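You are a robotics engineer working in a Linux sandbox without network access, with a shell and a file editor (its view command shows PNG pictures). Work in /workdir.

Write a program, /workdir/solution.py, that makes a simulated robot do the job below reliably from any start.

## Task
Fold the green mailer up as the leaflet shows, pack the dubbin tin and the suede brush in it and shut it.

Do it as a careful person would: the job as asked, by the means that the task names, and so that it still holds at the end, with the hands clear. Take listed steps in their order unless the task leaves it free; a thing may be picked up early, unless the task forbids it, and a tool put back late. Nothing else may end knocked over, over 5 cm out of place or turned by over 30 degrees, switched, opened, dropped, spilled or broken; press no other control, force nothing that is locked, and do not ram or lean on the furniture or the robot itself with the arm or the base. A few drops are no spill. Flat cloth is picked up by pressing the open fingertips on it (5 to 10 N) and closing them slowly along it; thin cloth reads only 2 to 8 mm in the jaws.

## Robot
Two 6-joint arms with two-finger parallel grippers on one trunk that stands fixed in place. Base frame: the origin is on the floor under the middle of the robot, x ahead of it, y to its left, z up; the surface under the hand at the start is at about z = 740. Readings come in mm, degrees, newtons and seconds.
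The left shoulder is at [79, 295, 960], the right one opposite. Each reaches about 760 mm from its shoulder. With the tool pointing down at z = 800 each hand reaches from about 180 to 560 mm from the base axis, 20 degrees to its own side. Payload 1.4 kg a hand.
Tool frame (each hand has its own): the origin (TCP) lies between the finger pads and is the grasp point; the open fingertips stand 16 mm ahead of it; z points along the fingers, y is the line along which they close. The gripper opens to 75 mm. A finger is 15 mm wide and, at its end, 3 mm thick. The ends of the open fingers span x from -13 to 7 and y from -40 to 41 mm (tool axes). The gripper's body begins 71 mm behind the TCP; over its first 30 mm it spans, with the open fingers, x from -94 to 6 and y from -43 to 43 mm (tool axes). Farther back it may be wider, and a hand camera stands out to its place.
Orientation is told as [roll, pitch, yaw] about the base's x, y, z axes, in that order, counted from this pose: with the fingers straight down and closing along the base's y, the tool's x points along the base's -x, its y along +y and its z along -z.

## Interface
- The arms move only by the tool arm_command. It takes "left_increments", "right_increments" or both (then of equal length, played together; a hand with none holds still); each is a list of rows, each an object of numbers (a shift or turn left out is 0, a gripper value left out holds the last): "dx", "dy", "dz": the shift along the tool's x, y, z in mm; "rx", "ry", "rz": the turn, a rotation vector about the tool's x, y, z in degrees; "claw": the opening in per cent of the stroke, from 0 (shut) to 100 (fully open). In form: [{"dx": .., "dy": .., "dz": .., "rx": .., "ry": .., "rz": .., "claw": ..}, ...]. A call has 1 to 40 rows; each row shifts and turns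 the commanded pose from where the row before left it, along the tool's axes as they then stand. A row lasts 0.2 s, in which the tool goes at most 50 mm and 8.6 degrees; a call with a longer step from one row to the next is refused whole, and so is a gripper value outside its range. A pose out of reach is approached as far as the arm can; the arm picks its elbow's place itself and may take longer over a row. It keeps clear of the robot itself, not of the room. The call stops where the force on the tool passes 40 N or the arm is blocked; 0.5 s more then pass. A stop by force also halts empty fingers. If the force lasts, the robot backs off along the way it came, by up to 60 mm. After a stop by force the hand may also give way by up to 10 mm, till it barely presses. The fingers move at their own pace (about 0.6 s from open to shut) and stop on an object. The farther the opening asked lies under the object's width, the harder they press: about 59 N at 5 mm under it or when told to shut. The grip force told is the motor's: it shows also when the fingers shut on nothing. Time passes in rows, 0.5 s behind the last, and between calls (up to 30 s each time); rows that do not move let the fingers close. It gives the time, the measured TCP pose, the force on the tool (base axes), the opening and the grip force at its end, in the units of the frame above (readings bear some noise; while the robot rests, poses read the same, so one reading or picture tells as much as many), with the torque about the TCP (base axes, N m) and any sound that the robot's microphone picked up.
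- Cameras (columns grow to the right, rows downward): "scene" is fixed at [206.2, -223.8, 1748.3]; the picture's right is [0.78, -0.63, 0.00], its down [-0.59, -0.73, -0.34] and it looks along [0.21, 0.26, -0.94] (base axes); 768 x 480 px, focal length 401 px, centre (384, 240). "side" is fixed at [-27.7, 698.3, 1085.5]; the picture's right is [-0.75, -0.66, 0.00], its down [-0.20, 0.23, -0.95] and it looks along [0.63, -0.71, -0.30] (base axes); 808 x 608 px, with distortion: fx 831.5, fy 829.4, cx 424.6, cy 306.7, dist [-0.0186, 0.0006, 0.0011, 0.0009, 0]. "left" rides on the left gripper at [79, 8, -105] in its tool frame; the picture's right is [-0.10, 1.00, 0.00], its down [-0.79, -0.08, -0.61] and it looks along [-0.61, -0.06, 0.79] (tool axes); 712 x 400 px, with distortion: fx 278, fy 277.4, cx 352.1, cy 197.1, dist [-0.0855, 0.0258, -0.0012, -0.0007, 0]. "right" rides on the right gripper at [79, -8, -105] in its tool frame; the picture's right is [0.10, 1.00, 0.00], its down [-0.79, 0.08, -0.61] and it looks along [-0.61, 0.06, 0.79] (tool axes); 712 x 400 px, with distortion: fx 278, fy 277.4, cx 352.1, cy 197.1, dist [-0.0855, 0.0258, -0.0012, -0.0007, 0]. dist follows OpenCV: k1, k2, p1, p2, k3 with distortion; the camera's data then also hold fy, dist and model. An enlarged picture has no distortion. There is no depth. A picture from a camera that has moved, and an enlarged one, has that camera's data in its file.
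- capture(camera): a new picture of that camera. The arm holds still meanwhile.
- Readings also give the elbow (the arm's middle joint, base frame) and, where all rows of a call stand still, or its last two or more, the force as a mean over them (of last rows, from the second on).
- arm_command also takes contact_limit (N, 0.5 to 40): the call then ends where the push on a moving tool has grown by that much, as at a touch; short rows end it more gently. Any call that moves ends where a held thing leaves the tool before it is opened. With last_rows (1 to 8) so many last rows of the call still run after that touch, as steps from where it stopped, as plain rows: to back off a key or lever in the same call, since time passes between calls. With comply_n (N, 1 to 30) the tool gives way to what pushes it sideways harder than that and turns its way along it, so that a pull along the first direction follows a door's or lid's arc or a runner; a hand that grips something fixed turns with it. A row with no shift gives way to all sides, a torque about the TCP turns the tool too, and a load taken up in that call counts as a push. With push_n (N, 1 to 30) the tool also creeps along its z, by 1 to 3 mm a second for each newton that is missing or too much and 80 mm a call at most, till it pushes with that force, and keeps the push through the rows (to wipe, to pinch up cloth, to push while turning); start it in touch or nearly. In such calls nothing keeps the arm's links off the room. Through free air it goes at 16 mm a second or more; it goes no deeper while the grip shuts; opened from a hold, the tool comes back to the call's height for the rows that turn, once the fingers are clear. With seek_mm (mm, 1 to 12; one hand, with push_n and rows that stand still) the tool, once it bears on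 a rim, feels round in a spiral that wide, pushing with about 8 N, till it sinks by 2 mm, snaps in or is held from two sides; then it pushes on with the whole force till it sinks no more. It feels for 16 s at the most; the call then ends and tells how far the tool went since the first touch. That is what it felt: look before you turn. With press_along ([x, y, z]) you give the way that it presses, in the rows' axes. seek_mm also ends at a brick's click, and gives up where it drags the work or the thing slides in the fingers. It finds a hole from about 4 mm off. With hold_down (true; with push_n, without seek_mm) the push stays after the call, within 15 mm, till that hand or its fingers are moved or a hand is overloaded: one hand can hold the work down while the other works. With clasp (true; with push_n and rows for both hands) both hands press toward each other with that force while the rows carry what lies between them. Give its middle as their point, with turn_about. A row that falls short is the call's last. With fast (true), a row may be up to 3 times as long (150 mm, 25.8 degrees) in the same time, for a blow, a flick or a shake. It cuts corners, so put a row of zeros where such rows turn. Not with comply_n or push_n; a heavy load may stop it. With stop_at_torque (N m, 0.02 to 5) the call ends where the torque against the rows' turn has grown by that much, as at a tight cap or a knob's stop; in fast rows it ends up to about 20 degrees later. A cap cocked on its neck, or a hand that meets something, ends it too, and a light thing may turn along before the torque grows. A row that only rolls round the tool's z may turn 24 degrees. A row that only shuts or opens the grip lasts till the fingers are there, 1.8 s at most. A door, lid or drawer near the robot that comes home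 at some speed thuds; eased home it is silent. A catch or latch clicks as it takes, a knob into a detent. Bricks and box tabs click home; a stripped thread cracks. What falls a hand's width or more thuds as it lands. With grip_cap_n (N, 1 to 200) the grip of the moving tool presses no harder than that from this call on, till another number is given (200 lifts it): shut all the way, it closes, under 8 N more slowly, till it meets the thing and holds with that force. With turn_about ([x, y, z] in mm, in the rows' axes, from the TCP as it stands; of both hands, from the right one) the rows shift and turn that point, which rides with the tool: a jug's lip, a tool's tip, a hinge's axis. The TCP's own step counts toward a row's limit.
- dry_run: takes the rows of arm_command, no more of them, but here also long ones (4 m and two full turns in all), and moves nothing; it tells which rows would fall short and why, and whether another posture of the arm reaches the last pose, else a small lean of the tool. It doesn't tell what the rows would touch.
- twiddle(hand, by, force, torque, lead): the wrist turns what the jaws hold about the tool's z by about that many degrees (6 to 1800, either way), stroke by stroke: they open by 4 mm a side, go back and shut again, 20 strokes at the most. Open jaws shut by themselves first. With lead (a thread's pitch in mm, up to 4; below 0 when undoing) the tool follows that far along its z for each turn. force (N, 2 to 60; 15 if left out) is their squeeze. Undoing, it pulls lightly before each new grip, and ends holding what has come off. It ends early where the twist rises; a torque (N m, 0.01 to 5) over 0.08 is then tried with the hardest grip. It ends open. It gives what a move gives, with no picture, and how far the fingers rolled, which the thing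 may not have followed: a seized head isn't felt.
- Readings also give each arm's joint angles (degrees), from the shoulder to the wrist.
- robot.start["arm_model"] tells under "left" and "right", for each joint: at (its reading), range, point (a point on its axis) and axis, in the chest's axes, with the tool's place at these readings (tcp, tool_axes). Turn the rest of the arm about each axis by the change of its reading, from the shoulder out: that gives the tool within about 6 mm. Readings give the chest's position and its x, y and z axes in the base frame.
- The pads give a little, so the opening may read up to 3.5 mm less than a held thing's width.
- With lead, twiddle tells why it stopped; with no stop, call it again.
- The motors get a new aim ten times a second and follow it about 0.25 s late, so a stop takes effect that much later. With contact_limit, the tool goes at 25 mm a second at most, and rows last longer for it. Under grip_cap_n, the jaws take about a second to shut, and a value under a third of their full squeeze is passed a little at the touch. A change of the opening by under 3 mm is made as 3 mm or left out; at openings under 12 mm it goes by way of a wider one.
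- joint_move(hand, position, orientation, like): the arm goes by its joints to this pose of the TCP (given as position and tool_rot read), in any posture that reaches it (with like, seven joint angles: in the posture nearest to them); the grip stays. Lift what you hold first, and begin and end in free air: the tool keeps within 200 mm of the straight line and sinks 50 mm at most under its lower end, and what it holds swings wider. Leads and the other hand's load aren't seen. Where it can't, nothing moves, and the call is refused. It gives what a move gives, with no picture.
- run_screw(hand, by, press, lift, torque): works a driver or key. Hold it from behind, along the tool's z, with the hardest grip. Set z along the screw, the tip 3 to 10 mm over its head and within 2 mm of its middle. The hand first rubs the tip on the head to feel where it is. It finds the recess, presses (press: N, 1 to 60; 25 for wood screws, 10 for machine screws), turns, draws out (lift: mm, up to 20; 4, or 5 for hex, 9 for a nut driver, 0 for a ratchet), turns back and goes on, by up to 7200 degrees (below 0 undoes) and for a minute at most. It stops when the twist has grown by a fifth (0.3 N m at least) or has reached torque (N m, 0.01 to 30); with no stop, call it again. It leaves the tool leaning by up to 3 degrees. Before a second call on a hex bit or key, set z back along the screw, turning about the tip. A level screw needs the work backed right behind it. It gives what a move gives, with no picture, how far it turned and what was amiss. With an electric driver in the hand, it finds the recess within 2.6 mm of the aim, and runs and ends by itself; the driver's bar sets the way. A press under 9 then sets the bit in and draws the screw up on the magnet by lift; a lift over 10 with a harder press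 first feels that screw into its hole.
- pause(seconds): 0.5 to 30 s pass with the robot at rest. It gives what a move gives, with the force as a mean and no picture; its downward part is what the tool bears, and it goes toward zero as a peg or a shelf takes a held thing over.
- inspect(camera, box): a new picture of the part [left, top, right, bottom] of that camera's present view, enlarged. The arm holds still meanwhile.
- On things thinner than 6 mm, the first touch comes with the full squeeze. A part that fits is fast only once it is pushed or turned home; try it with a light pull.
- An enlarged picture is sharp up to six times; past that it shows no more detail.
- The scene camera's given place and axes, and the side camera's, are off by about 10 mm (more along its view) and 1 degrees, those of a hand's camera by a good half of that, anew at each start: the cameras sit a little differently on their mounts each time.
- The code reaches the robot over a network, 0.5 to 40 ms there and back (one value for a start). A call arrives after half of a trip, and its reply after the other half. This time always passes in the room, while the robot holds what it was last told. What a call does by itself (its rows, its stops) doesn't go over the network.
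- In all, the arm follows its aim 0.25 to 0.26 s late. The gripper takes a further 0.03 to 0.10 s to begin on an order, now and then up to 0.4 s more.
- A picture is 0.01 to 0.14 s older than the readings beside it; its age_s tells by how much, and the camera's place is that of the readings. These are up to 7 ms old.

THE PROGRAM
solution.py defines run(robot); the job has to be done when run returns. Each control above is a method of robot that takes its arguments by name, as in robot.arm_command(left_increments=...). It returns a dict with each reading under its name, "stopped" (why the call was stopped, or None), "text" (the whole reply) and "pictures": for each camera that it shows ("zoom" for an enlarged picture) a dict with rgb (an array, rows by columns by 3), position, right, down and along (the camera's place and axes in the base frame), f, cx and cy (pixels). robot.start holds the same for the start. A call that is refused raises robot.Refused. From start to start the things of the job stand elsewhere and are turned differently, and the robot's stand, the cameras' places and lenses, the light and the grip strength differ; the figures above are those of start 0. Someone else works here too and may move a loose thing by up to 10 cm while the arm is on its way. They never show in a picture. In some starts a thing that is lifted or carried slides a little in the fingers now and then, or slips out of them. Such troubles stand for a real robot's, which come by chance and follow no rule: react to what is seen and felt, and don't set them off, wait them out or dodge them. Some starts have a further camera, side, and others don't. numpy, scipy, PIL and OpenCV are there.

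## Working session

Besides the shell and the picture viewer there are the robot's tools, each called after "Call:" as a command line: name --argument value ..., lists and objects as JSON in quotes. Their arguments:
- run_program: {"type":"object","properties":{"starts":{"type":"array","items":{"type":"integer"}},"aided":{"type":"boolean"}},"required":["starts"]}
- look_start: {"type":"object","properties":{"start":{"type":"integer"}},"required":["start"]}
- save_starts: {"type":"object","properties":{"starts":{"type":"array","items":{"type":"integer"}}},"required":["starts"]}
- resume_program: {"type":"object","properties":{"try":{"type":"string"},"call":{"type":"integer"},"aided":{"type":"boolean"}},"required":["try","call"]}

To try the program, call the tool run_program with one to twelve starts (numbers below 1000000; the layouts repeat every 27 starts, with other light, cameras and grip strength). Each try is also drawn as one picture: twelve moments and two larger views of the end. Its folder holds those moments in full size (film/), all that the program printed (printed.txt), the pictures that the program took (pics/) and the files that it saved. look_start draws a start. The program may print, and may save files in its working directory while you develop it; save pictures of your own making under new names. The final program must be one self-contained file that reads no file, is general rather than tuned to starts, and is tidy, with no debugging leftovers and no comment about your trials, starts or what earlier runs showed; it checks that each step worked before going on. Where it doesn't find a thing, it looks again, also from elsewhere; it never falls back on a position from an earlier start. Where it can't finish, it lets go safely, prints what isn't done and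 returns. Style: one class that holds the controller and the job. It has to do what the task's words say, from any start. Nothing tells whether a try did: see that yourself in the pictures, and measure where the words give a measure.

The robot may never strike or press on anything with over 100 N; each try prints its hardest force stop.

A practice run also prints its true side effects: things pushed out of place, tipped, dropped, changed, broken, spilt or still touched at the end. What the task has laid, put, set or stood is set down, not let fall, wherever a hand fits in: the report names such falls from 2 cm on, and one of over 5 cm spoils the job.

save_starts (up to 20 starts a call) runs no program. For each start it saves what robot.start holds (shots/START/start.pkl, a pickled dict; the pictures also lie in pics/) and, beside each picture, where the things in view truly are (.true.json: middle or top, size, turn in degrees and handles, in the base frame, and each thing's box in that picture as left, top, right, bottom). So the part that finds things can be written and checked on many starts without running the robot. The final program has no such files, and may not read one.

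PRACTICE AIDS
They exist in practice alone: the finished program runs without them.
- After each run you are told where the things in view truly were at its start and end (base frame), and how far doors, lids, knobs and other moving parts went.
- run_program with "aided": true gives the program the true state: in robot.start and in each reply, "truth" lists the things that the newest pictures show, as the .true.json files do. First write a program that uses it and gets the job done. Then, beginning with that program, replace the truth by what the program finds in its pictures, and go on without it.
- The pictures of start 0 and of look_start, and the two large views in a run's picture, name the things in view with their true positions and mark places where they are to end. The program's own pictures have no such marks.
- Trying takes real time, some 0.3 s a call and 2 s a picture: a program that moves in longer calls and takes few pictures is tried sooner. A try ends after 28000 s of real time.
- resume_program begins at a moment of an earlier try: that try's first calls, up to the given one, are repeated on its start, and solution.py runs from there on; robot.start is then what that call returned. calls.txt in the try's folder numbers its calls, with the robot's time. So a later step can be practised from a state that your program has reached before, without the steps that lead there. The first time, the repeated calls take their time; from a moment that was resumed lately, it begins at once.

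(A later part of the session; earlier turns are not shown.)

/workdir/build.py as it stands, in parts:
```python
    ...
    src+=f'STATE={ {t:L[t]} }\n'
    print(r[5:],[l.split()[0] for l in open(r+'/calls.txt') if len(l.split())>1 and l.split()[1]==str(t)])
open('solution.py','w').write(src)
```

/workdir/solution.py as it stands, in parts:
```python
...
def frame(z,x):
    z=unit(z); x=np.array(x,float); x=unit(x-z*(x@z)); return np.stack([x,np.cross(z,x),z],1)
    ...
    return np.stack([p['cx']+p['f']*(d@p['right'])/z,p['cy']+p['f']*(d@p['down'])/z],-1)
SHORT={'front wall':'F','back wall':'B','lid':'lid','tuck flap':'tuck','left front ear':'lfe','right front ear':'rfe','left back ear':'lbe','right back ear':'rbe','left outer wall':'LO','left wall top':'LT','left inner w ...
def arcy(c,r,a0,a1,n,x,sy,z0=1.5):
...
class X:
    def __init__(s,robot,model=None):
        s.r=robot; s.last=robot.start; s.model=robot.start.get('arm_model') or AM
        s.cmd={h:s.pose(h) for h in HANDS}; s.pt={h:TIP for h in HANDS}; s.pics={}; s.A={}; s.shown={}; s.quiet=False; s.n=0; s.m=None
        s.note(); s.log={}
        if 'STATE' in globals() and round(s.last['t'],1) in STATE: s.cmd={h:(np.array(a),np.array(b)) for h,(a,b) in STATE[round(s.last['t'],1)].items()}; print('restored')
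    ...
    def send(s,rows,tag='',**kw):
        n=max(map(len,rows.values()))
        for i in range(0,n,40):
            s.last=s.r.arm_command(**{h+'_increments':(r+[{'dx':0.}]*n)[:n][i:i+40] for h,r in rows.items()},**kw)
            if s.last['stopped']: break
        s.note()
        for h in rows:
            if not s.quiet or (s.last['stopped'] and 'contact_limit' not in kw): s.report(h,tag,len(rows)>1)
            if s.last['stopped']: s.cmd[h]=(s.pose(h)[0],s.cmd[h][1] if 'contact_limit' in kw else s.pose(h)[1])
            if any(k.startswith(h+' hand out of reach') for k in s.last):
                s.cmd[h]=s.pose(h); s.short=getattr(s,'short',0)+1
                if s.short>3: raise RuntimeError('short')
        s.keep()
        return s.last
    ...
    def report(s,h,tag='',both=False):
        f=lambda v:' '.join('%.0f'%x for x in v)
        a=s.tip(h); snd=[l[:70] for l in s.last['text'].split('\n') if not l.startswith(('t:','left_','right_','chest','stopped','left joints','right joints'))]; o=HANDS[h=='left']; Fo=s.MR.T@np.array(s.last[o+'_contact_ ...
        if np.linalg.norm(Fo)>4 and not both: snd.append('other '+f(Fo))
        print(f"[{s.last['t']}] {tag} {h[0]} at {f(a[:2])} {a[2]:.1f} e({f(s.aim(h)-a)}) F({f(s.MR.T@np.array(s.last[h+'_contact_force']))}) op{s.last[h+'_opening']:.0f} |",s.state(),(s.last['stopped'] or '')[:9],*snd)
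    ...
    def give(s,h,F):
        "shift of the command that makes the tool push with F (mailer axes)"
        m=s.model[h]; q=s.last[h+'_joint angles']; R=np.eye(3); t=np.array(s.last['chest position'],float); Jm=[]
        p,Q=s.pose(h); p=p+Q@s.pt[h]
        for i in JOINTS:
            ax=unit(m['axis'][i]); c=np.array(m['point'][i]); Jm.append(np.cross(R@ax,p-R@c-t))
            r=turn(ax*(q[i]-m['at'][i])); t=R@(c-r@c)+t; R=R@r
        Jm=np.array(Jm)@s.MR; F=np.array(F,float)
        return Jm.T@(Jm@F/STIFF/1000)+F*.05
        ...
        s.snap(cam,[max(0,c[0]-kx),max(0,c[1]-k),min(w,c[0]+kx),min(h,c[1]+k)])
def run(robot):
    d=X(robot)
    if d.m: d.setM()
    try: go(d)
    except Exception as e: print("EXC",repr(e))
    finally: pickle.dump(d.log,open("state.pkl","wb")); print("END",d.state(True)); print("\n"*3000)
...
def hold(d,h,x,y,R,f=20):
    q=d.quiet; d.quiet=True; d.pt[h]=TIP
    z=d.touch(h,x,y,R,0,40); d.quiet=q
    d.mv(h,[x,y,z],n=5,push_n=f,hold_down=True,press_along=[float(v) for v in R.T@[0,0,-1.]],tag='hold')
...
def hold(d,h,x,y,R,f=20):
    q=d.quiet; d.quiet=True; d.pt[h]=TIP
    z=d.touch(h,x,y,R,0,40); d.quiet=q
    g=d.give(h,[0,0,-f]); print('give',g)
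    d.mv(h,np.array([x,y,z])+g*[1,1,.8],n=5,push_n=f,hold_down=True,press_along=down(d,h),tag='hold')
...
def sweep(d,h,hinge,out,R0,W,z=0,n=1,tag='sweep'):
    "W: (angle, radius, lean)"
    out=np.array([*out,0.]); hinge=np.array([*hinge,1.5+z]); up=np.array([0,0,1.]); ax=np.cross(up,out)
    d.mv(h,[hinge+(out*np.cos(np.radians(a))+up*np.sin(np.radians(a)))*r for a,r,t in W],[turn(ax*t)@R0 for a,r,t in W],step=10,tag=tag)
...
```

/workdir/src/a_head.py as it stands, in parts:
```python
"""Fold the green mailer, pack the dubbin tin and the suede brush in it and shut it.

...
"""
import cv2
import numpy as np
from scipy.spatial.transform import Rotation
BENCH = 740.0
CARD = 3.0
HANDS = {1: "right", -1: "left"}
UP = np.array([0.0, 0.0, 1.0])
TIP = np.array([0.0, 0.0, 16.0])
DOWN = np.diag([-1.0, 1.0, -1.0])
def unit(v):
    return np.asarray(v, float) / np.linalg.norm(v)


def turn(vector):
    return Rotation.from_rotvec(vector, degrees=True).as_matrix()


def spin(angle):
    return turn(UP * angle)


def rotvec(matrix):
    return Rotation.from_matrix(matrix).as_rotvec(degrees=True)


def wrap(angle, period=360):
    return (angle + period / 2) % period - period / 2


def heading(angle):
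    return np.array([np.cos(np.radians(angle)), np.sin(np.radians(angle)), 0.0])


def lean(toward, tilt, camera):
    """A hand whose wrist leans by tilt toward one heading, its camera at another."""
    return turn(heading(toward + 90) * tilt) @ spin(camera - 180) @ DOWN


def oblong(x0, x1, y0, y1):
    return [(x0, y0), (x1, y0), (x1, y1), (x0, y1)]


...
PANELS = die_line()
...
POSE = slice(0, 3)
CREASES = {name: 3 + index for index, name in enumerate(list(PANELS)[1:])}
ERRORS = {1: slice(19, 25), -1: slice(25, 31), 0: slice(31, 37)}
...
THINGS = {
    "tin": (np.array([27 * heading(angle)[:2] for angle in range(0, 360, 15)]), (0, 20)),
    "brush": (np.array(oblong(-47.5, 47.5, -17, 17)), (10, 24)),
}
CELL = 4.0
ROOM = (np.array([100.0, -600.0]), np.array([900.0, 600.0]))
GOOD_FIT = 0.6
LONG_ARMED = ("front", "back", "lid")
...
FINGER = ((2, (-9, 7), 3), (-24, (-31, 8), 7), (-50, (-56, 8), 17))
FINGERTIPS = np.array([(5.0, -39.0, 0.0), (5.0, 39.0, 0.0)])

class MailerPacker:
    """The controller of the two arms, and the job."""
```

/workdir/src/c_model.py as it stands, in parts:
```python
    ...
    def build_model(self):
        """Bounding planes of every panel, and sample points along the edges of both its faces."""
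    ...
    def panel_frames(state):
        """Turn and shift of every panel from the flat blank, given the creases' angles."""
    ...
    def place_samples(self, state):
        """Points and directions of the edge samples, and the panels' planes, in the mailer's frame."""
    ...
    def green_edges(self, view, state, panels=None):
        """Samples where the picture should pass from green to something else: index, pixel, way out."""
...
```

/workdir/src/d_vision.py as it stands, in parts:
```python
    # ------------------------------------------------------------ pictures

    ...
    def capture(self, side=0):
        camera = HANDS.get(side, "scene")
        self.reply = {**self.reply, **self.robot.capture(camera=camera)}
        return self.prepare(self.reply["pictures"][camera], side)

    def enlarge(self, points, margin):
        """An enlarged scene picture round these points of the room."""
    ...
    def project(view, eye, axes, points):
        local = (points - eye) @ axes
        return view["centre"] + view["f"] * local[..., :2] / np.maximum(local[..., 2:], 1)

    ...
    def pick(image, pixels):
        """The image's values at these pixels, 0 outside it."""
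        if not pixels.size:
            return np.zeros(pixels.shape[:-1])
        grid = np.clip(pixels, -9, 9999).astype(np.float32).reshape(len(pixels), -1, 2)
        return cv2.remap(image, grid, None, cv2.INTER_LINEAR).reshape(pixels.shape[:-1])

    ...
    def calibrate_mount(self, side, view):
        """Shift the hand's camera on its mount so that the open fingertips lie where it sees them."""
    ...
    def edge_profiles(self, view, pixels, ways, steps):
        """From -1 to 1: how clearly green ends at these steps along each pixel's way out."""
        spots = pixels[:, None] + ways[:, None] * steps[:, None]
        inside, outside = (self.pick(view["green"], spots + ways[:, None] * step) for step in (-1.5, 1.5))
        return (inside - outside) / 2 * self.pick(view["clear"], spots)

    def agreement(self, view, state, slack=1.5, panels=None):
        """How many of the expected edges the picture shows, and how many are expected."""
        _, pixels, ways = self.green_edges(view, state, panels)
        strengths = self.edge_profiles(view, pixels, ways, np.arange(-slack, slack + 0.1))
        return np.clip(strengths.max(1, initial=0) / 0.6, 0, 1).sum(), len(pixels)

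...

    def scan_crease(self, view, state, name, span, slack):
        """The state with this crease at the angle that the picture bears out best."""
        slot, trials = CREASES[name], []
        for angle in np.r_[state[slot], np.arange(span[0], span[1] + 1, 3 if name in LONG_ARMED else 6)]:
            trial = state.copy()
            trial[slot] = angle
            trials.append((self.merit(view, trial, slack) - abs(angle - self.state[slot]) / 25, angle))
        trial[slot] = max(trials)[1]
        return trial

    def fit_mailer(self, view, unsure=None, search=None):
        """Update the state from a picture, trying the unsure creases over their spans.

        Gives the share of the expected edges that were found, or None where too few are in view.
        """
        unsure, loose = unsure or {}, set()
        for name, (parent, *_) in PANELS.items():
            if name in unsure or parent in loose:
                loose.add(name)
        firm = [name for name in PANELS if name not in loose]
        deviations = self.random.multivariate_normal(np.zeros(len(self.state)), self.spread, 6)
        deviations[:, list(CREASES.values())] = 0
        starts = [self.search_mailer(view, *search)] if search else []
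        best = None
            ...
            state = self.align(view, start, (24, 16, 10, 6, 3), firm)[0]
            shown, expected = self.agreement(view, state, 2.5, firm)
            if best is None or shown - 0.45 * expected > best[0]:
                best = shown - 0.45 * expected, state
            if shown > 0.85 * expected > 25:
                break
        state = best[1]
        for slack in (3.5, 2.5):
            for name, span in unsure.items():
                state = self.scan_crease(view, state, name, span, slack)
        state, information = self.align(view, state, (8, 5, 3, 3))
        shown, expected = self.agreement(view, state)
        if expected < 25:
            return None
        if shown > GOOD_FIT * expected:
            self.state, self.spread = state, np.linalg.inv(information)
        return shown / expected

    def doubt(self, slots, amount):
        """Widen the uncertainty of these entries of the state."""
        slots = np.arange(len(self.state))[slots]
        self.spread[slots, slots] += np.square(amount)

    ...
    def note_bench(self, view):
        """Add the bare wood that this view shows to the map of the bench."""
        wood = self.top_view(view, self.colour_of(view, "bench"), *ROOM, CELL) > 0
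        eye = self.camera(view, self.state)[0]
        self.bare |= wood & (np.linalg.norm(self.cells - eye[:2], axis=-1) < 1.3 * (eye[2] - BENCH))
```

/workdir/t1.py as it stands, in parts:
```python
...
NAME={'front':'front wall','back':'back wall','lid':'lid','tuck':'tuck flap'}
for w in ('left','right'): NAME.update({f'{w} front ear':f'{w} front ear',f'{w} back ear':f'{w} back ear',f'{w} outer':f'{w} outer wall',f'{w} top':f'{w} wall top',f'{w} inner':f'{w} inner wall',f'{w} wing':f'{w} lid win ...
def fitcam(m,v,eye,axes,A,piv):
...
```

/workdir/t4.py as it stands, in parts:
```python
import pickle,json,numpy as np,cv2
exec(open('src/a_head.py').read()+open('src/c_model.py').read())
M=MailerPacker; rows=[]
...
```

```bash
cd /workdir && python3 - <<'E'
s=open('src/a_head.py').read()
s=s.replace('FINGERTIPS = np.array([(5.0, -39.0, 0.0), (5.0, 39.0, 0.0)])','''FINGERTIPS = np.array([(5.0, -40.0, 0.0), (5.0, 40.0, 0.0)])
JOINT_STIFFNESS = {0: 250e3, 1: 300e3, 3: 300e3, 4: 18e3, 5: 25e3, 6: 8e3}

# The angles between which each kind of crease can come to rest.
SPANS = {"front": (-3, 108), "back": (-3, 108), "lid": (-39, 96), "tuck": (-18, 126), "ear": (-66, 120),
         "outer": (-6, 108), "top": (-6, 96), "inner": (-12, 114), "wing": (-18, 126)}

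# For sliding the flat blank: its centre of friction and the friction's mean radius, and
# spots on its right half where a fingertip can turn it, each with the way to push.
BLANK_CENTRE, BLANK_GYRATION, BLANK_RADIUS = np.array([0.0, 52.0, 0.0]), 125.0, 215.0
PUSHES = (((168, -48.3, 0), (0, 1, 0)), ((168, 48.3, 0), (0, -1, 0)), ((72.3, 220, 0), (-1, 0, 0)))
GRIP_TILT = 34
TRIES = 5''')
s=s.replace('import cv2\n','from collections import Counter\n\nimport cv2\n')
s=s.replace('''def oblong(''','''def wall_hand(outward, back=24):
    """A hand astride a side wall, leaning back toward the robot and out from the box."""
    return turn([0, outward, 0]) @ lean(-90, back, -90)


def tuck_hand(tilt, camera=180, skew=20):
    """A hand astride the tuck flap, leaning toward the box's front and toward its own camera."""
    return lean(-90, tilt, camera) @ turn([0, -skew, 0])


def upright(angle):
    """The direction that rises by this angle from the mailer's y."""
    return np.array([0.0, np.cos(np.radians(angle)), np.sin(np.radians(angle))])


def tuck_edge(front, back, lid, tuck, width=42.4):
    """A point on the tuck flap while the front wall lies on the bench and the rest is lifted."""
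    links = zip((107, 49.1, 103.5, width), np.cumsum([front, back, lid, tuck]))
    return (0, -53.5, CARD / 2) + sum(length * upright(angle) for length, angle in links)


def on_tuck(ajar, tuck=0, along=0, off=0):
    """A point along the tuck flap and off its outer face, while the lid stands ajar by this angle."""
    way = 180 - ajar + tuck
    return (0, 53.5, 50.6) + 103.5 * upright(180 - ajar) + along * upright(way) + off * upright(way - 90)


def oblong(''',1)
open('src/a_head.py','w').write(s)
s=open('src/d_vision.py').read()
s=s.replace('''        self.reply = {**self.reply, **self.robot.capture(camera=camera)}
        return self.prepare(self.reply["pictures"][camera], side)''','''        self.reply = self.robot.capture(camera=camera)
        return self.prepare(self.reply["pictures"][camera], side)''')
s=s.replace('''            for name, span in unsure.items():
                state = self.scan_crease(view, state, name, span, slack)''','''            for name in CREASES:
                if name in unsure:
                    state = self.scan_crease(view, state, name, slack)''')
s=s.replace('def scan_crease(self, view, state, name, span, slack):','def scan_crease(self, view, state, name, slack):').replace('slot, trials = CREASES[name], []','slot, span, trials = CREASES[name], SPANS[name.split()[-1]], []')
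s=s.replace('def fit_mailer(self, view, unsure=None, search=None):','def fit_mailer(self, view, unsure=(), search=None):').replace('unsure, loose = unsure or {}, set()','loose = set()')
open('src/d_vision.py','w').write(s)
E
cat > src/b_arms.py <<'E'

    def __init__(self, robot):
        self.robot, self.reply = robot, robot.start
        self.arms, self.chest = robot.start["arm_model"], np.array(robot.start["chest position"], float)
        self.command = {side: self.reading(side) for side in HANDS}
        self.point = dict.fromkeys(HANDS, np.zeros(3))
        self.mount = dict.fromkeys(HANDS, np.zeros(3))
        self.busy, self.holding, self.clicks = set(), {}, Counter()
        self.state = np.r_[450.0, np.zeros(36)]
        self.spread = np.diag(np.r_[999, 999, 360, [0.3] * 16, ([3] * 3 + [4] * 3) * 2, [0.8] * 3, [9] * 3] ** 2.0)
        self.unsure, self.random = set(), np.random.default_rng(0)
        self.cells = np.stack(np.meshgrid(*(np.arange(a, b, CELL) for a, b in zip(*ROOM)), indexing="ij"), -1)
        self.bare = np.zeros(self.cells.shape[:2], bool)
        self.wood, self.things, self.tries = {}, {}, Counter()
        self.use_frame((0, 0, 0))
        self.build_model()

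    # ------------------------------------------------------------ the arms

    def reading(self, side):
        hand = HANDS[side]
        rotation = Rotation.from_euler("xyz", self.reply[f"{hand}_tool_rot"], degrees=True).as_matrix() @ DOWN
        return np.array(self.reply[f"{hand}_position"], float), rotation

    def opening(self, side):
        return self.reply[f"{HANDS[side]}_opening"]

    def shoulder(self, side):
        return self.chest + self.arms[HANDS[side]]["point"][1]

    def use_frame(self, pose, mirror=1):
        """Give all places in this frame from now on.  Steps are written for the right hand and mirrored."""
        self.origin, self.mirror = np.array([pose[0], pose[1], BENCH]), mirror
        self.basis = spin(pose[2]) * (mirror, 1, 1)

    def to_frame(self, side, position, rotation):
        """The working point and the turn of a hand in the frame, from a pose as the robot tells it."""
        error = self.state[ERRORS[side]]
        turned = self.basis.T @ rotation @ turn(error[:3]) * (1, self.mirror, 1)
        tip = position + rotation @ (TIP + error[3:])
        return self.basis.T @ (tip - self.origin) + turned @ self.point[side], turned

    def to_robot(self, side, point, turned):
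        error = self.state[ERRORS[side]]
        rotation = (self.basis @ turned * (1, self.mirror, 1)) @ turn(-error[:3])
        tip = self.origin + self.basis @ (point - turned @ self.point[side])
        return tip - rotation @ (TIP + error[3:]), rotation

    def tip(self, side):
        return self.to_frame(side, *self.reading(side))[0]

    def aim(self, side):
        return self.to_frame(side, *self.command[side])[0]

    def attitude(self, side):
        return self.to_frame(side, *self.command[side])[1]

    def use_finger(self, side, rotation, opening, toward):
        """Work with the end of the finger that lies in this direction."""
        self.point[side] = np.array([0, np.sign(rotation[:, 1] @ toward) * opening / 2, 0])

    def rows(self, side, points, rotations=None, step=30):
        """Rows that take the working point through these points, with one turn for all or one for each."""
        points = np.reshape(points, (-1, 3)).astype(float)
        rotations = np.broadcast_to(self.attitude(side) if rotations is None else rotations, (len(points), 3, 3))
        rows = []
        for point, rotation in zip(points, rotations):
            start, turned = self.to_frame(side, *self.command[side])
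            swing = rotvec(turned.T @ rotation)
            count = int(max(np.linalg.norm(point - start) / step, np.linalg.norm(swing) / 7)) + 1
            for share in np.arange(1, count + 1) / count:
                here, facing = self.command[side]
                there, next_facing = self.command[side] = self.to_robot(
                    side, start + (point - start) * share, turned @ turn(swing * share))
                change = np.r_[facing.T @ (there - here), rotvec(facing.T @ next_facing)]
                rows.append(dict(zip(("dx", "dy", "dz", "rx", "ry", "rz"), change.tolist())))
        return rows

    def send(self, side, rows, **options):
        """Play the rows.  Tells whether a touch ended them; any other stop ends the step."""
        self.busy.add(side)
        for first in range(0, len(rows), 40):
            self.reply = self.robot.arm_command(**{f"{HANDS[side]}_increments": rows[first:first + 40]}, **options)
            self.clicks[side] += str(self.reply.get("heard")).count("click")
            if self.reply["stopped"]:
                self.command = {each: self.reading(each) for each in HANDS}
                if "contact_limit" in options:
                    return True
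                raise RuntimeError(f"the {HANDS[side]} hand was stopped")
            if any(key.startswith(f"{HANDS[side]} hand out of reach") for key in self.reply):
                shortfall = np.linalg.norm(self.aim(side) - self.tip(side))
                self.command[side] = self.reading(side)
                if shortfall > 20:
                    raise RuntimeError(f"the {HANDS[side]} hand fell short")
        return False

    def move(self, side, points, rotations=None, opening=None, step=30, rest=0, **options):
        rows = self.rows(side, points, rotations, step) + [{"dx": 0.0}] * rest
        if opening is not None:
            rows = [{**row, "claw": opening / 0.75} for row in rows]
        return self.send(side, rows, **options)

    def shift(self, side, offset, **options):
        return self.move(side, self.aim(side) + offset, **options)

    def fly(self, side, points, rotations=None, opening=None):
        """Move through free air, and see to it that the hand arrives."""
        self.move(side, points, rotations, opening, step=38, rest=2)
        goal, rotation = self.to_frame(side, *self.command[side])
        for attempt in range(3):
            point, turned = self.to_frame(side, *self.reading(side))
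            if np.linalg.norm(point - goal) < 4 and np.linalg.norm(rotvec(turned.T @ rotation)) < 1.8:
                return
            if attempt:
                self.command[side] = self.reading(side)
            self.move(side, goal, rotation, rest=3)

    def steer(self, side, points, rotations=None, beside=None, tolerance=3, tries=2):
        """Follow the points under load, making up for the arm's give and for the other hand's."""
        points = np.reshape(points, (-1, 3))
        rotations = np.broadcast_to(self.attitude(side) if rotations is None else rotations, (len(points), 3, 3))
        lead, anchor = self.aim(side) - self.tip(side), beside and self.tip(beside)

        def carried(point):
            return point + (self.tip(beside) - anchor) * (1, 1, 0) if beside else point

        for point, rotation in zip(points, rotations):
            for _ in range(tries):
                self.move(side, carried(point) + lead, rotation, step=10)
                miss = carried(point) - self.tip(side)
                lead, stiff = lead + 0.9 * miss, rotation[:, 2]
                sideways = lead - stiff * (lead @ stiff)
                lead = sideways * min(1, 22 / np.linalg.norm(sideways)) + stiff * np.clip(lead @ stiff, -5, 5)
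                if np.linalg.norm(miss) < tolerance:
                    break

    def jaws(self, side, opening):
        self.holding.pop(side, None)
        self.send(side, [{"claw": opening / 0.75}])

    def grip(self, side, force, thinnest=0, thickest=75):
        """Shut the fingers with this force, and check what they hold."""
        self.holding[side] = min(75, thickest + 12)
        self.send(side, [{"claw": 0.0}] * 7, grip_cap_n=force)
        if self.opening(side) > thickest:
            self.wait(1)
        self.check_grip(side, thinnest, thickest)

    def check_grip(self, side, thinnest, thickest):
        if not thinnest <= self.opening(side) + 0.5 <= thickest + 1:
            raise RuntimeError(f"the {HANDS[side]} hand does not hold what it should")

    def wait(self, seconds):
        self.reply = self.robot.pause(seconds=seconds)

    def give(self, side, force):
        """How far the command has to lie beyond the fingertips for them to push with this force."""
        arm, angles = self.arms[HANDS[side]], self.reply[f"{HANDS[side]}_joint angles"]
        position, facing = self.reading(side)
        rotation, shift, lead = np.eye(3), self.chest, 0.05 * np.array(force)
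        for joint, stiffness in JOINT_STIFFNESS.items():
            axis, pivot = unit(arm["axis"][joint]), np.array(arm["point"][joint])
            lever = self.basis.T @ np.cross(rotation @ axis, position + facing @ TIP - rotation @ pivot - shift)
            lead = lead + lever * (lever @ force) / stiffness
            swing = turn(axis * (angles[joint] - arm["at"][joint]))
            rotation, shift = rotation @ swing, rotation @ (pivot - swing @ pivot) + shift
        return lead

    def downward(self, side):
        return (-self.command[side][1][2]).tolist()

    def touch(self, side, x, y, level=0):
        """Lower the working point onto the surface at about this height, and tell where it was met."""
        self.fly(side, [(x, y, level + 30), (x, y, level + 12)])
        for limit in (4, 6, 9):
            if not self.move(side, (x, y, level - 14), step=3, contact_limit=limit):
                raise RuntimeError("there is nothing under the fingertip")
            if self.tip(side)[2] < level + 6:
                break
        return self.tip(side)[2]

    def pin(self, side, x, y, force):
        """Hold the card down at this spot until the hand is lifted."""
        spot = np.array([x, y, self.touch(side, x, y, CARD)]) + self.give(side, -UP * force) * (1, 1, 0.8)
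        self.move(side, spot, step=4, rest=2, push_n=force, hold_down=True, press_along=self.downward(side))

    def lift(self, side, offset):
        """Take the hand off what it presses on; pressing has moved its command by an untold amount."""
        self.shift(side, offset, step=20, rest=2)
        self.command[side] = self.reading(side)

    def retire(self, side):
        """Let go, draw the hand back along its fingers, and take it out of the scene camera's view."""
        if side in self.holding:
            self.jaws(side, self.holding[side])
        self.point[side] = np.zeros(3)
        self.use_frame((0, 0, 0))
        back = -self.attitude(side)[:, 2]
        near = np.linalg.norm(self.tip(side)[:2] - self.state[:2]) < 170
        rise = (205 if near else 130) - self.tip(side)[2]
        if rise > 10:
            way = unit(back + UP)
            with suppress(RuntimeError):
                self.move(side, [self.aim(side) + back * 30, self.aim(side) + back * 15 + way * max(rise, 30) / way[2]])
            self.command[side] = self.reading(side)
        home = np.array([310.0, -400.0 * side, 215.0])
        with suppress(RuntimeError):
            self.move(side, home, lean(0, 0, 180), step=38)
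        self.place_arm(side, home)

    def place_arm(self, side, point):
        """Go by the joints to an upright pose, which also makes the command known exactly."""
        position, like = point + UP * (BENCH + TIP[2]), self.arms[HANDS[side]]["at"]
        self.reply = self.robot.joint_move(hand=HANDS[side], position=position.tolist(), orientation=[0, 0, 0],
                                           like=[*like[:4], 70, 90, 0])
        self.command[side] = self.reading(side) if self.reply["stopped"] else (position, DOWN)
        self.busy.discard(side)

E
sed -i 's/^from collections import Counter/from collections import Counter\nfrom contextlib import suppress/' src/a_head.py
cat > src/e_survey.py <<'E'

    # ------------------------------------------------------------ keeping track

    def angle(self, name, side=None):
        return self.state[CREASES[f"{HANDS[side]} {name}" if side else name]]

    def ajar(self):
        """How far the lid stands open."""
        return 180 - self.angle("back") - self.angle("lid")

    def disturb(self, *names, side=None):
        """Note that these creases are about to be bent."""
        self.unsure |= {name if name in CREASES else f"{HANDS[side]} {name}" for name in names}

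    def expect(self, angles, side=None):
        """Note where these creases should have come to rest, for the next survey to start from."""
        for name, angle in angles.items():
            self.state[CREASES[name if name in CREASES else f"{HANDS[side]} {name}"]] = angle

    def in_room(self, points, pose=None):
        pose = self.state if pose is None else pose
        return np.asarray(points, float) @ spin(pose[2]).T + (*pose[:2], BENCH)

    def survey(self):
        """Find the mailer's place and folds in the scene camera."""
        for side in sorted(self.busy, key=lambda side: -self.reading(side)[0][2]):
            self.retire(side)
        self.doubt(POSE, (10, 10, 5))
        for name, slot in CREASES.items():
            self.doubt([slot], 10 if name in self.unsure else 2)
        for margin, search in ((60, (30, 20)), (130, (130, 60)), (300, (300, 180))):
            view = self.enlarge(self.in_room(self.place_samples(self.state)[0]), margin)
            if (self.fit_mailer(view, self.unsure, search) or 0) > GOOD_FIT:
                self.unsure = set()
                return
            self.doubt(POSE, (margin, margin, 30))
            if margin > 60:
                self.unsure = set(CREASES)
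                self.doubt(list(CREASES.values()), 10)
        raise LookupError("the mailer cannot be made out")

    def glance(self, side):
        """Set this hand's errors against the mailer from where it now is."""
        self.doubt(POSE, (1.5, 1.5, 0.7))
        self.doubt(ERRORS[side], [0.7] * 3 + [2.5] * 3)
        fit = self.fit_mailer(self.capture(side))
        if fit is not None and fit <= GOOD_FIT and self.tries[self.goal] < 3:
            raise RuntimeError("the mailer is not where it was")
        self.use_frame(self.state, self.mirror)

    def spot(self, name):
        """Find the tin or the brush: where it last was, else anywhere, else from other places of the arms."""
        if name in self.things:
            last = self.things[name]
            view = self.enlarge(np.array([(*last[:2], BENCH)]), 150)
            contrast, pose = self.find_thing(view, name, last, 90, CARD * self.packed(name))
            if contrast > 1:
                self.things[name] = pose
                return
        for place in (None, (240, 480), (420, 170), (430, 430)):
            views = [self.scene] if place is None and name not in self.things else []
            if place:
                for side in HANDS:
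                    self.place_arm(side, np.array([place[0], -side * place[1], 215.0]))
                    self.busy.add(side)
                    views.append(self.capture(side))
            contrast, pose = max((self.find_thing(view, name, (500, 0), 400) for view in (*views, self.capture())),
                                 key=lambda match: match[0])
            if contrast > 1:
                self.things[name] = pose
                return
        raise LookupError(f"the {name} cannot be found")

    def packed(self, name):
        return name in self.things and (abs(self.in_mailer(name)[:2]) < (82, 52)).all() and self.angle("front") > 60

    def in_mailer(self, name):
        """A thing's x, y and yaw in the mailer's frame."""
        return spin(-self.state[2]) @ (self.things[name] - self.state[POSE])

    def get_bearings(self):
        """Find the blank, tie all three cameras to it, and map the bench."""
        self.scene = self.prepare(self.robot.start["pictures"]["scene"])
        views = [self.scene]
        for side in HANDS:
            self.jaws(side, 75)
            self.place_arm(side, np.array([310.0, -400.0 * side, 215.0]))
        views.append(self.capture())
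        if not any((self.fit_mailer(view, search=(300, 180)) or 0) > GOOD_FIT for view in views[::-1]):
            raise LookupError("the mailer cannot be found")
        self.survey()
        for side in HANDS:
            for back in (50, 110, 0):
                centre = self.in_room(BLANK_CENTRE)
                place = (np.clip(centre[0] - back, 290, 430), -side * np.clip(70 - side * centre[1], 10, 250), 150)
                self.use_frame((0, 0, 0))
                self.fly(side, place, lean(0, 0, 180))
                view = self.capture(side)
                if self.calibrate_mount(side, view) and (self.fit_mailer(view) or 0) > GOOD_FIT:
                    break
                self.survey()
            self.retire(side)
            views += [view, self.capture(side)]
        self.survey()
        for name in THINGS:
            self.spot(name)
        self.map_bench(views)

    def map_bench(self, views):
        """The bench's edges, the room on it, and the places where the mailer is worked on."""
        for view in views:
            self.note_bench(view)
        bare = cv2.morphologyEx(self.bare.astype(np.uint8), cv2.MORPH_OPEN, np.ones((5, 5), np.uint8))
        xs, ys = self.cells[..., 0], self.cells[..., 1]
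        self.edge, self.end = xs[bare.sum(1) > 30].min(), ys[:, bare.sum(0) > 25].max()
        movable = np.zeros_like(bare)
        solids = [self.in_room(np.c_[outline, outline[:, 0] * 0]) for *_, outline in PANELS.values()]
        solids += [self.in_room(np.c_[THINGS[name][0], THINGS[name][0][:, 0] * 0], pose)
                   for name, pose in self.things.items()]
        for solid in solids:
            cv2.fillConvexPoly(movable, np.round((solid[:, :2] - ROOM[0]) / CELL).astype(np.int32)[:, ::-1], 1)
        free = bare | cv2.dilate(movable, np.ones((11, 11), np.uint8)) | (xs < self.edge + 16) | (ys > self.end - 16)
        free = cv2.morphologyEx(free, cv2.MORPH_CLOSE, np.ones((9, 9), np.uint8))
        self.room = cv2.distanceTransform(free, cv2.DIST_L2, 5) * CELL
        blocked = free == 0
        back = xs[blocked & (abs(ys) < 150)].min(initial=900)
        x = min(max(420, self.edge + 100), max(back - BLANK_RADIUS - 20, self.edge + 100))
        right = ys[blocked & (abs(xs - x) < 110) & (ys < -100)].max(initial=-600)
        self.hub = np.array([x, np.clip((self.end + right) / 2, -50, 50)])
        self.desk = np.array([max(420, self.edge + 80), self.hub[1]])
        places = {1: (x, max(0, right + 405), 180), -1: (x, min(0, self.end - 280), 0)}
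        self.lead = min(HANDS, key=lambda side: abs(wrap(places[side][2] - self.state[2]))
                        + 20 * side + 999 * (abs(places[side][1]) > 115))
        self.berth = np.array(places[self.lead])

    def clearance(self, points):
        """How far these points lie from what must stay where it is."""
        return self.pick(self.room, ((points[..., :2] - ROOM[0]) / CELL)[..., ::-1].reshape(-1, 1, 2)).reshape(
            points.shape[:-1])

    def from_brink(self, points):
        return np.minimum(points[..., 0] - self.edge, self.end - points[..., 1])

    def reaches(self, side, points, tilt, toward):
        """Whether the arm can put its fingertips at these points of the bench, leaning that way."""
        tilt, toward = np.radians(tilt), np.radians(toward)
        way = np.stack([np.cos(toward), np.sin(toward)], -1)
        wrist = points[..., :2] + 256 * np.sin(tilt)[..., None] * way
        shoulder = self.shoulder(side)
        span = np.hypot(np.linalg.norm(wrist - shoulder[:2], axis=-1), BENCH + 256 * np.cos(tilt) - shoulder[2])
        camera = points[..., 0] + (100 * np.cos(tilt) + 150 * np.sin(tilt)) * way[..., 0]
        return (span < 488) & (span > 170) & (camera > self.chest[0] + 165)
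E
cat > src/f_place.py <<'E'

    # ------------------------------------------------------------ the tin and the brush

    def out_of_the_way(self, points):
        """How far these points lie outside the area that the mailer and the hands at work sweep."""
        def beside(start, end, radius):
            along = np.subtract(end, start)
            share = np.clip((points - start) @ along / (along @ along + 1), 0, 1)
            return np.linalg.norm(points - start - share[..., None] * along, axis=-1) - radius

        gaps = [beside(self.desk + (0, 120), self.desk - (0, 120), 125), beside(self.desk, self.desk, 200)]
        if self.angle("back") < 55:
            gaps.append(beside(self.berth[:2], self.berth[:2] - (0, 170 * self.lead), 125))
            gaps.append(beside(self.berth[:2], self.desk, 200))
        if self.angle("lid") < 4 > self.angle("back") and not self.at(self.berth, 30, 14):
            gaps.append(beside(self.in_room(BLANK_CENTRE)[:2], self.hub, BLANK_RADIUS))
        return np.min(gaps, 0)

    def grip_ways(self, side, name, points, yaw, tilt):
        """Headings in which the hand might lean to take a thing at these points, and how awkward each is."""
        home = self.shoulder(side)[:2] - points
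        home = np.degrees(np.arctan2(home[..., 1], home[..., 0]))[..., None]
        ways = home * 0 + (np.arange(0, 360, 15) if name == "tin" or yaw is None else yaw + np.array([0, 180]))
        camera = points[..., None, :] + 130 * np.stack([np.cos(np.radians(ways)), np.sin(np.radians(ways))], -1)
        box = self.state[:2] if self.angle("back") > 20 else self.desk
        fit = self.reaches(side, points[..., None, :], np.array(tilt), ways) & (abs(wrap(ways - home)) < 95)
        fit &= np.linalg.norm(camera - box, axis=-1) > 160
        return ways, np.where(fit, abs(wrap(ways - home)), np.inf)

    def parking(self, name):
        """The best pose in which to leave a thing, and by how much that beats where it is."""
        pose, size = self.things[name], THINGS[name][0][:, 0].max()
        side = 1 if pose[1] < self.hub[1] else -1
        points = np.vstack([self.cells[::2, ::2].reshape(-1, 2), pose[:2]])
        ways, strain = self.grip_ways(side, name, points, None, GRIP_TILT)
        seen = self.project(self.scene, *self.camera(self.scene, self.state), np.c_[points, points[:, 0] * 0 + BENCH])
        seen = self.pick(np.ones_like(self.scene["green"]), seen[:, None] + [(-35, -35), (35, 35)]).min(1)
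        worth = np.minimum(self.out_of_the_way(points) - size, 25) + 15 * seen
        here = worth[-1] - 40 * np.isinf(self.grip_ways(side, name, pose[:2], pose[2], GRIP_TILT)[1].min())
        fit = (self.clearance(points) > size + 22) & (self.from_brink(points) > size + 18) & (strain.min(1) < 70)
        fit &= -side * (points[:, 1] - self.hub[1]) > 100
        for other in self.things.values():
            fit &= (other is pose) | (np.linalg.norm(points - other[:2], axis=1) > 130)
        worth = np.where(fit, worth - np.linalg.norm(points - pose[:2], axis=1) / 50, -np.inf)
        best = worth.argmax()
        return np.r_[points[best], ways[best, strain[best].argmin()]], worth[best] - here

    def take(self, side, name, tilts):
        """Pick a thing up; the frame is then the thing's, with the hand leaning toward its -y."""
        pose = self.things[name]
        for tilt in tilts:
            ways, strain = self.grip_ways(side, name, pose[:2], pose[2], tilt)
            if np.isfinite(strain.min()):
                break
        else:
            return False
        way, rotation = ways[strain.argmin()], wall_hand(0, tilt)
        self.use_frame((*pose[:2], way + 90))
        self.fly(side, [(0, -25, 170), (0, -25, 75)], rotation, 75)
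        contrast, seen = self.find_thing(self.capture(side), name, pose, 60)
        across, along, _ = self.basis.T @ (seen - pose)
        if contrast > 0.9 and abs(across) < 20 and abs(along) < 25:
            self.use_frame((*(pose + self.basis @ (across, along / 3, 0))[:2], way + 90))
        elif self.tries[self.goal] < 3:
            raise RuntimeError(f"the {name} is not where it was")
        self.fly(side, (0, 4, 42), rotation)
        self.move(side, (0, 4, 10), step=8, rest=2)
        width = 2 * THINGS[name][0][:, 1].max()
        self.grip(side, 25, width - 5, width + 3)
        self.shift(side, UP * 32, step=12)
        return True

    def set_down(self, side, name, floor):
        """Lower what the hand holds until it stands."""
        width = 2 * THINGS[name][0][:, 1].max()
        self.check_grip(side, width - 5, width + 3)
        for limit in (4, 7):
            self.move(side, (*self.aim(side)[:2], floor - 4), step=3, contact_limit=limit)
            if self.tip(side)[2] < floor + 17:
                break

    def park(self, name):
        """Set a thing down where it is out of the way and easy to take again."""
        pose = self.parking(name)[0]
        side = 1 if self.things[name][1] < self.hub[1] else -1
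        if not self.take(side, name, (GRIP_TILT, 20, 40, 5)):
            self.draw_near(side, name)
            return
        rotation, height = self.attitude(side), self.aim(side)[2]
        self.use_frame((*pose[:2], pose[2] + 90))
        self.move(side, (0, 4, height), rotation, step=22, rest=2)
        self.things[name] = pose
        self.move(side, (0, 4, 24), step=8)
        self.set_down(side, name, 0)
        self.jaws(side, 75)
        self.shift(side, (0, -15, 70))

    def draw_near(self, side, name):
        """Press on a thing that is too far to grip, and slide it toward the shoulder."""
        pose = self.things[name]
        home = self.shoulder(side)[:2] - pose[:2]
        self.use_frame((*pose[:2], np.degrees(np.arctan2(home[1], home[0]))), 1)
        self.fly(side, [(120, 0, 170), (0, 0, 90)], lean(0, 62, 90 * side), 0)
        height = self.touch(side, -4, 0, THINGS[name][1][1])
        self.move(side, (150, 0, height), step=8, push_n=6, press_along=self.downward(side))
        self.lift(side, UP * 70)
        self.things[name] = pose + self.basis @ (130, 0, 0)

    def pack(self, name):
        """Lay the brush across the box against its back wall, or the tin in the other half."""
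        side = 1 if self.things[name][1] < self.state[1] else -1
        if not self.take(side, name, (GRIP_TILT,)):
            self.park(name)
            return
        self.use_frame(self.state, side)
        half = -np.sign(self.in_mailer("brush")[0] * side) if name == "tin" else 1
        straight = wall_hand(0, GRIP_TILT)
        entry, rotation = ((20, -3), spin(52) @ straight) if name == "brush" else ((half * 30, 2), straight)
        entry = np.array([*entry, 0]) + rotation @ straight.T @ (0, 4, 0)
        start = self.aim(side)
        self.move(side, (max(start[0], 200), *start[1:]), step=22)
        self.move(side, [(200, -30, start[2]), (165, -30, 80)], straight, step=22, rest=2)
        self.glance(side)
        self.fly(side, [(entry[0] + 30, -20, 80), entry + UP * 76], rotation)
        self.things[name] = self.in_room(entry * (side, 1, 1)) * (1, 1, 0)
        if self.move(side, entry + UP * 24, step=5, contact_limit=7) and self.tip(side)[2] > 34:
            self.move(side, entry + UP * 24, step=5, contact_limit=10)
        if name == "brush":
            self.move(side, [(24, 4, 21), (33, 4, 19), (33, 14, 19)], straight, step=5, rest=2)
        self.set_down(side, name, CARD)
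        self.jaws(side, 2 * THINGS[name][0][:, 1].max() + 11)
        self.move(side, [self.aim(side) + (0, -10, 40), (entry[0], -35, 110), (190, -40, 150)])

    # ------------------------------------------------------------ placing the mailer

    def at(self, pose, distance, angle):
        return np.linalg.norm(self.state[:2] - pose[:2]) < distance and abs(wrap(self.state[2] - pose[2])) < angle

    @staticmethod
    def bench_tilt(points):
        """How far a hand leans toward the robot to work at these points of the bench."""
        return np.clip((points[..., 0] - 300) / 6.5, 0, 36)

    def plan_push(self, angle):
        """The hand, the fingertip's path and the blank's new pose for the longest free turn toward this angle."""
        outline = np.vstack([np.c_[outline, outline[:, 0] * 0] for *_, outline in PANELS.values()])
        best = (0, None)
        for (spot, way), half, side in product(PUSHES, HANDS, HANDS):
            spot, way = np.multiply(spot, (half, 1, 1)), np.multiply(way, (half, 1, 1))
            arm = np.cross(spot - BLANK_CENTRE, way)[2]
            if arm * angle < 0:
                continue
            pivot = BLANK_CENTRE + np.cross(UP, way) * BLANK_GYRATION ** 2 / arm
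            path = [self.in_room(spot - way * 20)]
            for swing in np.sign(angle) * np.arange(0, min(abs(angle), 50) + 1, 2):
                pose = np.r_[self.in_room(pivot - spin(swing) @ pivot)[:2], self.state[2] + swing]
                path.append(self.in_room(spot + way * 2, pose))
                tips, centre, card = np.array(path), self.in_room(BLANK_CENTRE, pose), self.in_room(outline, pose)
                gap = min(np.linalg.norm(np.vstack([card, tips])[:, :2] - thing[:2], axis=1).min() - 55
                          for thing in self.things.values())
                if not (self.reaches(side, tips, self.bench_tilt(tips), np.array(180)).all()
                        and self.from_brink(tips).min() > 18 and self.from_brink(centre) > 60
                        and self.clearance(tips).min() > 50 and self.clearance(card).min() > 12 and gap > -10):
                    break
                worth = abs(swing) - np.linalg.norm(centre[:2] - self.hub) / 15 - abs(tips[0, 1] + 200 * side) / 100
                if abs(swing) >= min(abs(angle) - 2, 16) and (best[1] is None or worth > best[0]):
                    best = worth, (side, tips - UP * BENCH, pose)
        return best[1]

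    def turn_blank(self, side, path, pose):
        """Turn the flat blank by pushing its edge with a fingertip that slides on the bench."""
        self.use_frame((0, 0, 0))
        rotations = [lean(180, tilt, 180) for tilt in self.bench_tilt(path)]
        self.fly(side, [path[0] + UP * 170, path[0] + UP * 70], rotations[0], 0)
        self.glance(side)
        self.use_frame((0, 0, 0))
        path = path + UP * self.touch(side, *path[0, :2])
        self.move(side, path[1:], rotations[1:], step=12, rest=2, push_n=3, press_along=self.downward(side))
        self.state[POSE] = pose
        self.doubt(POSE, (20, 20, 10))
        self.lift(side, UP * 70)

    def drag_blank(self, goal):
        """Slide the mailer to this place, with a fingertip pressed on its base."""
        start = self.in_room((0, 20, -BENCH))
        way = np.r_[goal[:2] - self.state[:2], 0]
        side = 1 if start[1] + way[1] / 2 < 0 else -1
        rotation = lean(180, max(12, self.bench_tilt(np.maximum(start, start + way))), 180)
        self.use_frame((0, 0, 0))
        self.fly(side, [start + UP * 200, start + UP * 70], rotation, 0)
        self.glance(side)
        self.use_frame((0, 0, 0))
        end = start + UP * self.touch(side, *start[:2], CARD) + way + unit(way) * 18
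        self.shift(side, UP * 0, rest=3, push_n=8, press_along=self.downward(side))
        self.move(side, end, step=8, rest=2, push_n=8, press_along=self.downward(side))
        self.state[:2] = goal[:2]
        self.doubt(POSE, (20, 20, 5))
        self.lift(side, UP * 70)

    def grip_lid(self, side, ajar):
        """Take the tuck flap and the top of the lid together, and bring the lid to this angle."""
        mirror = self.mirror
        self.use_frame(self.state, side)
        rotation, across = tuck_hand(9, 0, 25), np.array([10, 0, 0])
        ridge = self.panel_frames(self.state)["tuck"]
        ridge = ridge[0] @ (0, 206.1, 1.5) + ridge[1] + across
        self.fly(side, [(150, -20, 215), ridge + (30, -8, 66)], rotation, 60)
        self.glance(side)
        self.disturb("lid", "tuck", "back")
        spot = ridge + on_tuck(ajar, 0, -16) - on_tuck(self.ajar())
        self.move(side, [ridge + (25, -6, 58), ridge + (4, -3, 10), spot], rotation, step=10)
        self.steer(side, spot)
        self.grip(side, 50, 1.5, 7)
        self.use_frame(self.state, mirror)

    def drop_lid(self, side):
        self.jaws(side, 44)
        self.shift(side, (32 * side * self.mirror, -10, 72))

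    def swing_box(self, goal):
        """Slide the standing box to this pose, holding it by its lid."""
        angle = wrap(goal[2] - self.state[2])
        middle = wrap(self.state[2] + angle / 2 + 90)
        side = -np.sign(middle).astype(int) if abs(middle) > 12 else 1 if self.state[1] + goal[1] < 0 else -1
        self.use_frame(self.state)
        self.grip_lid(side, self.ajar())
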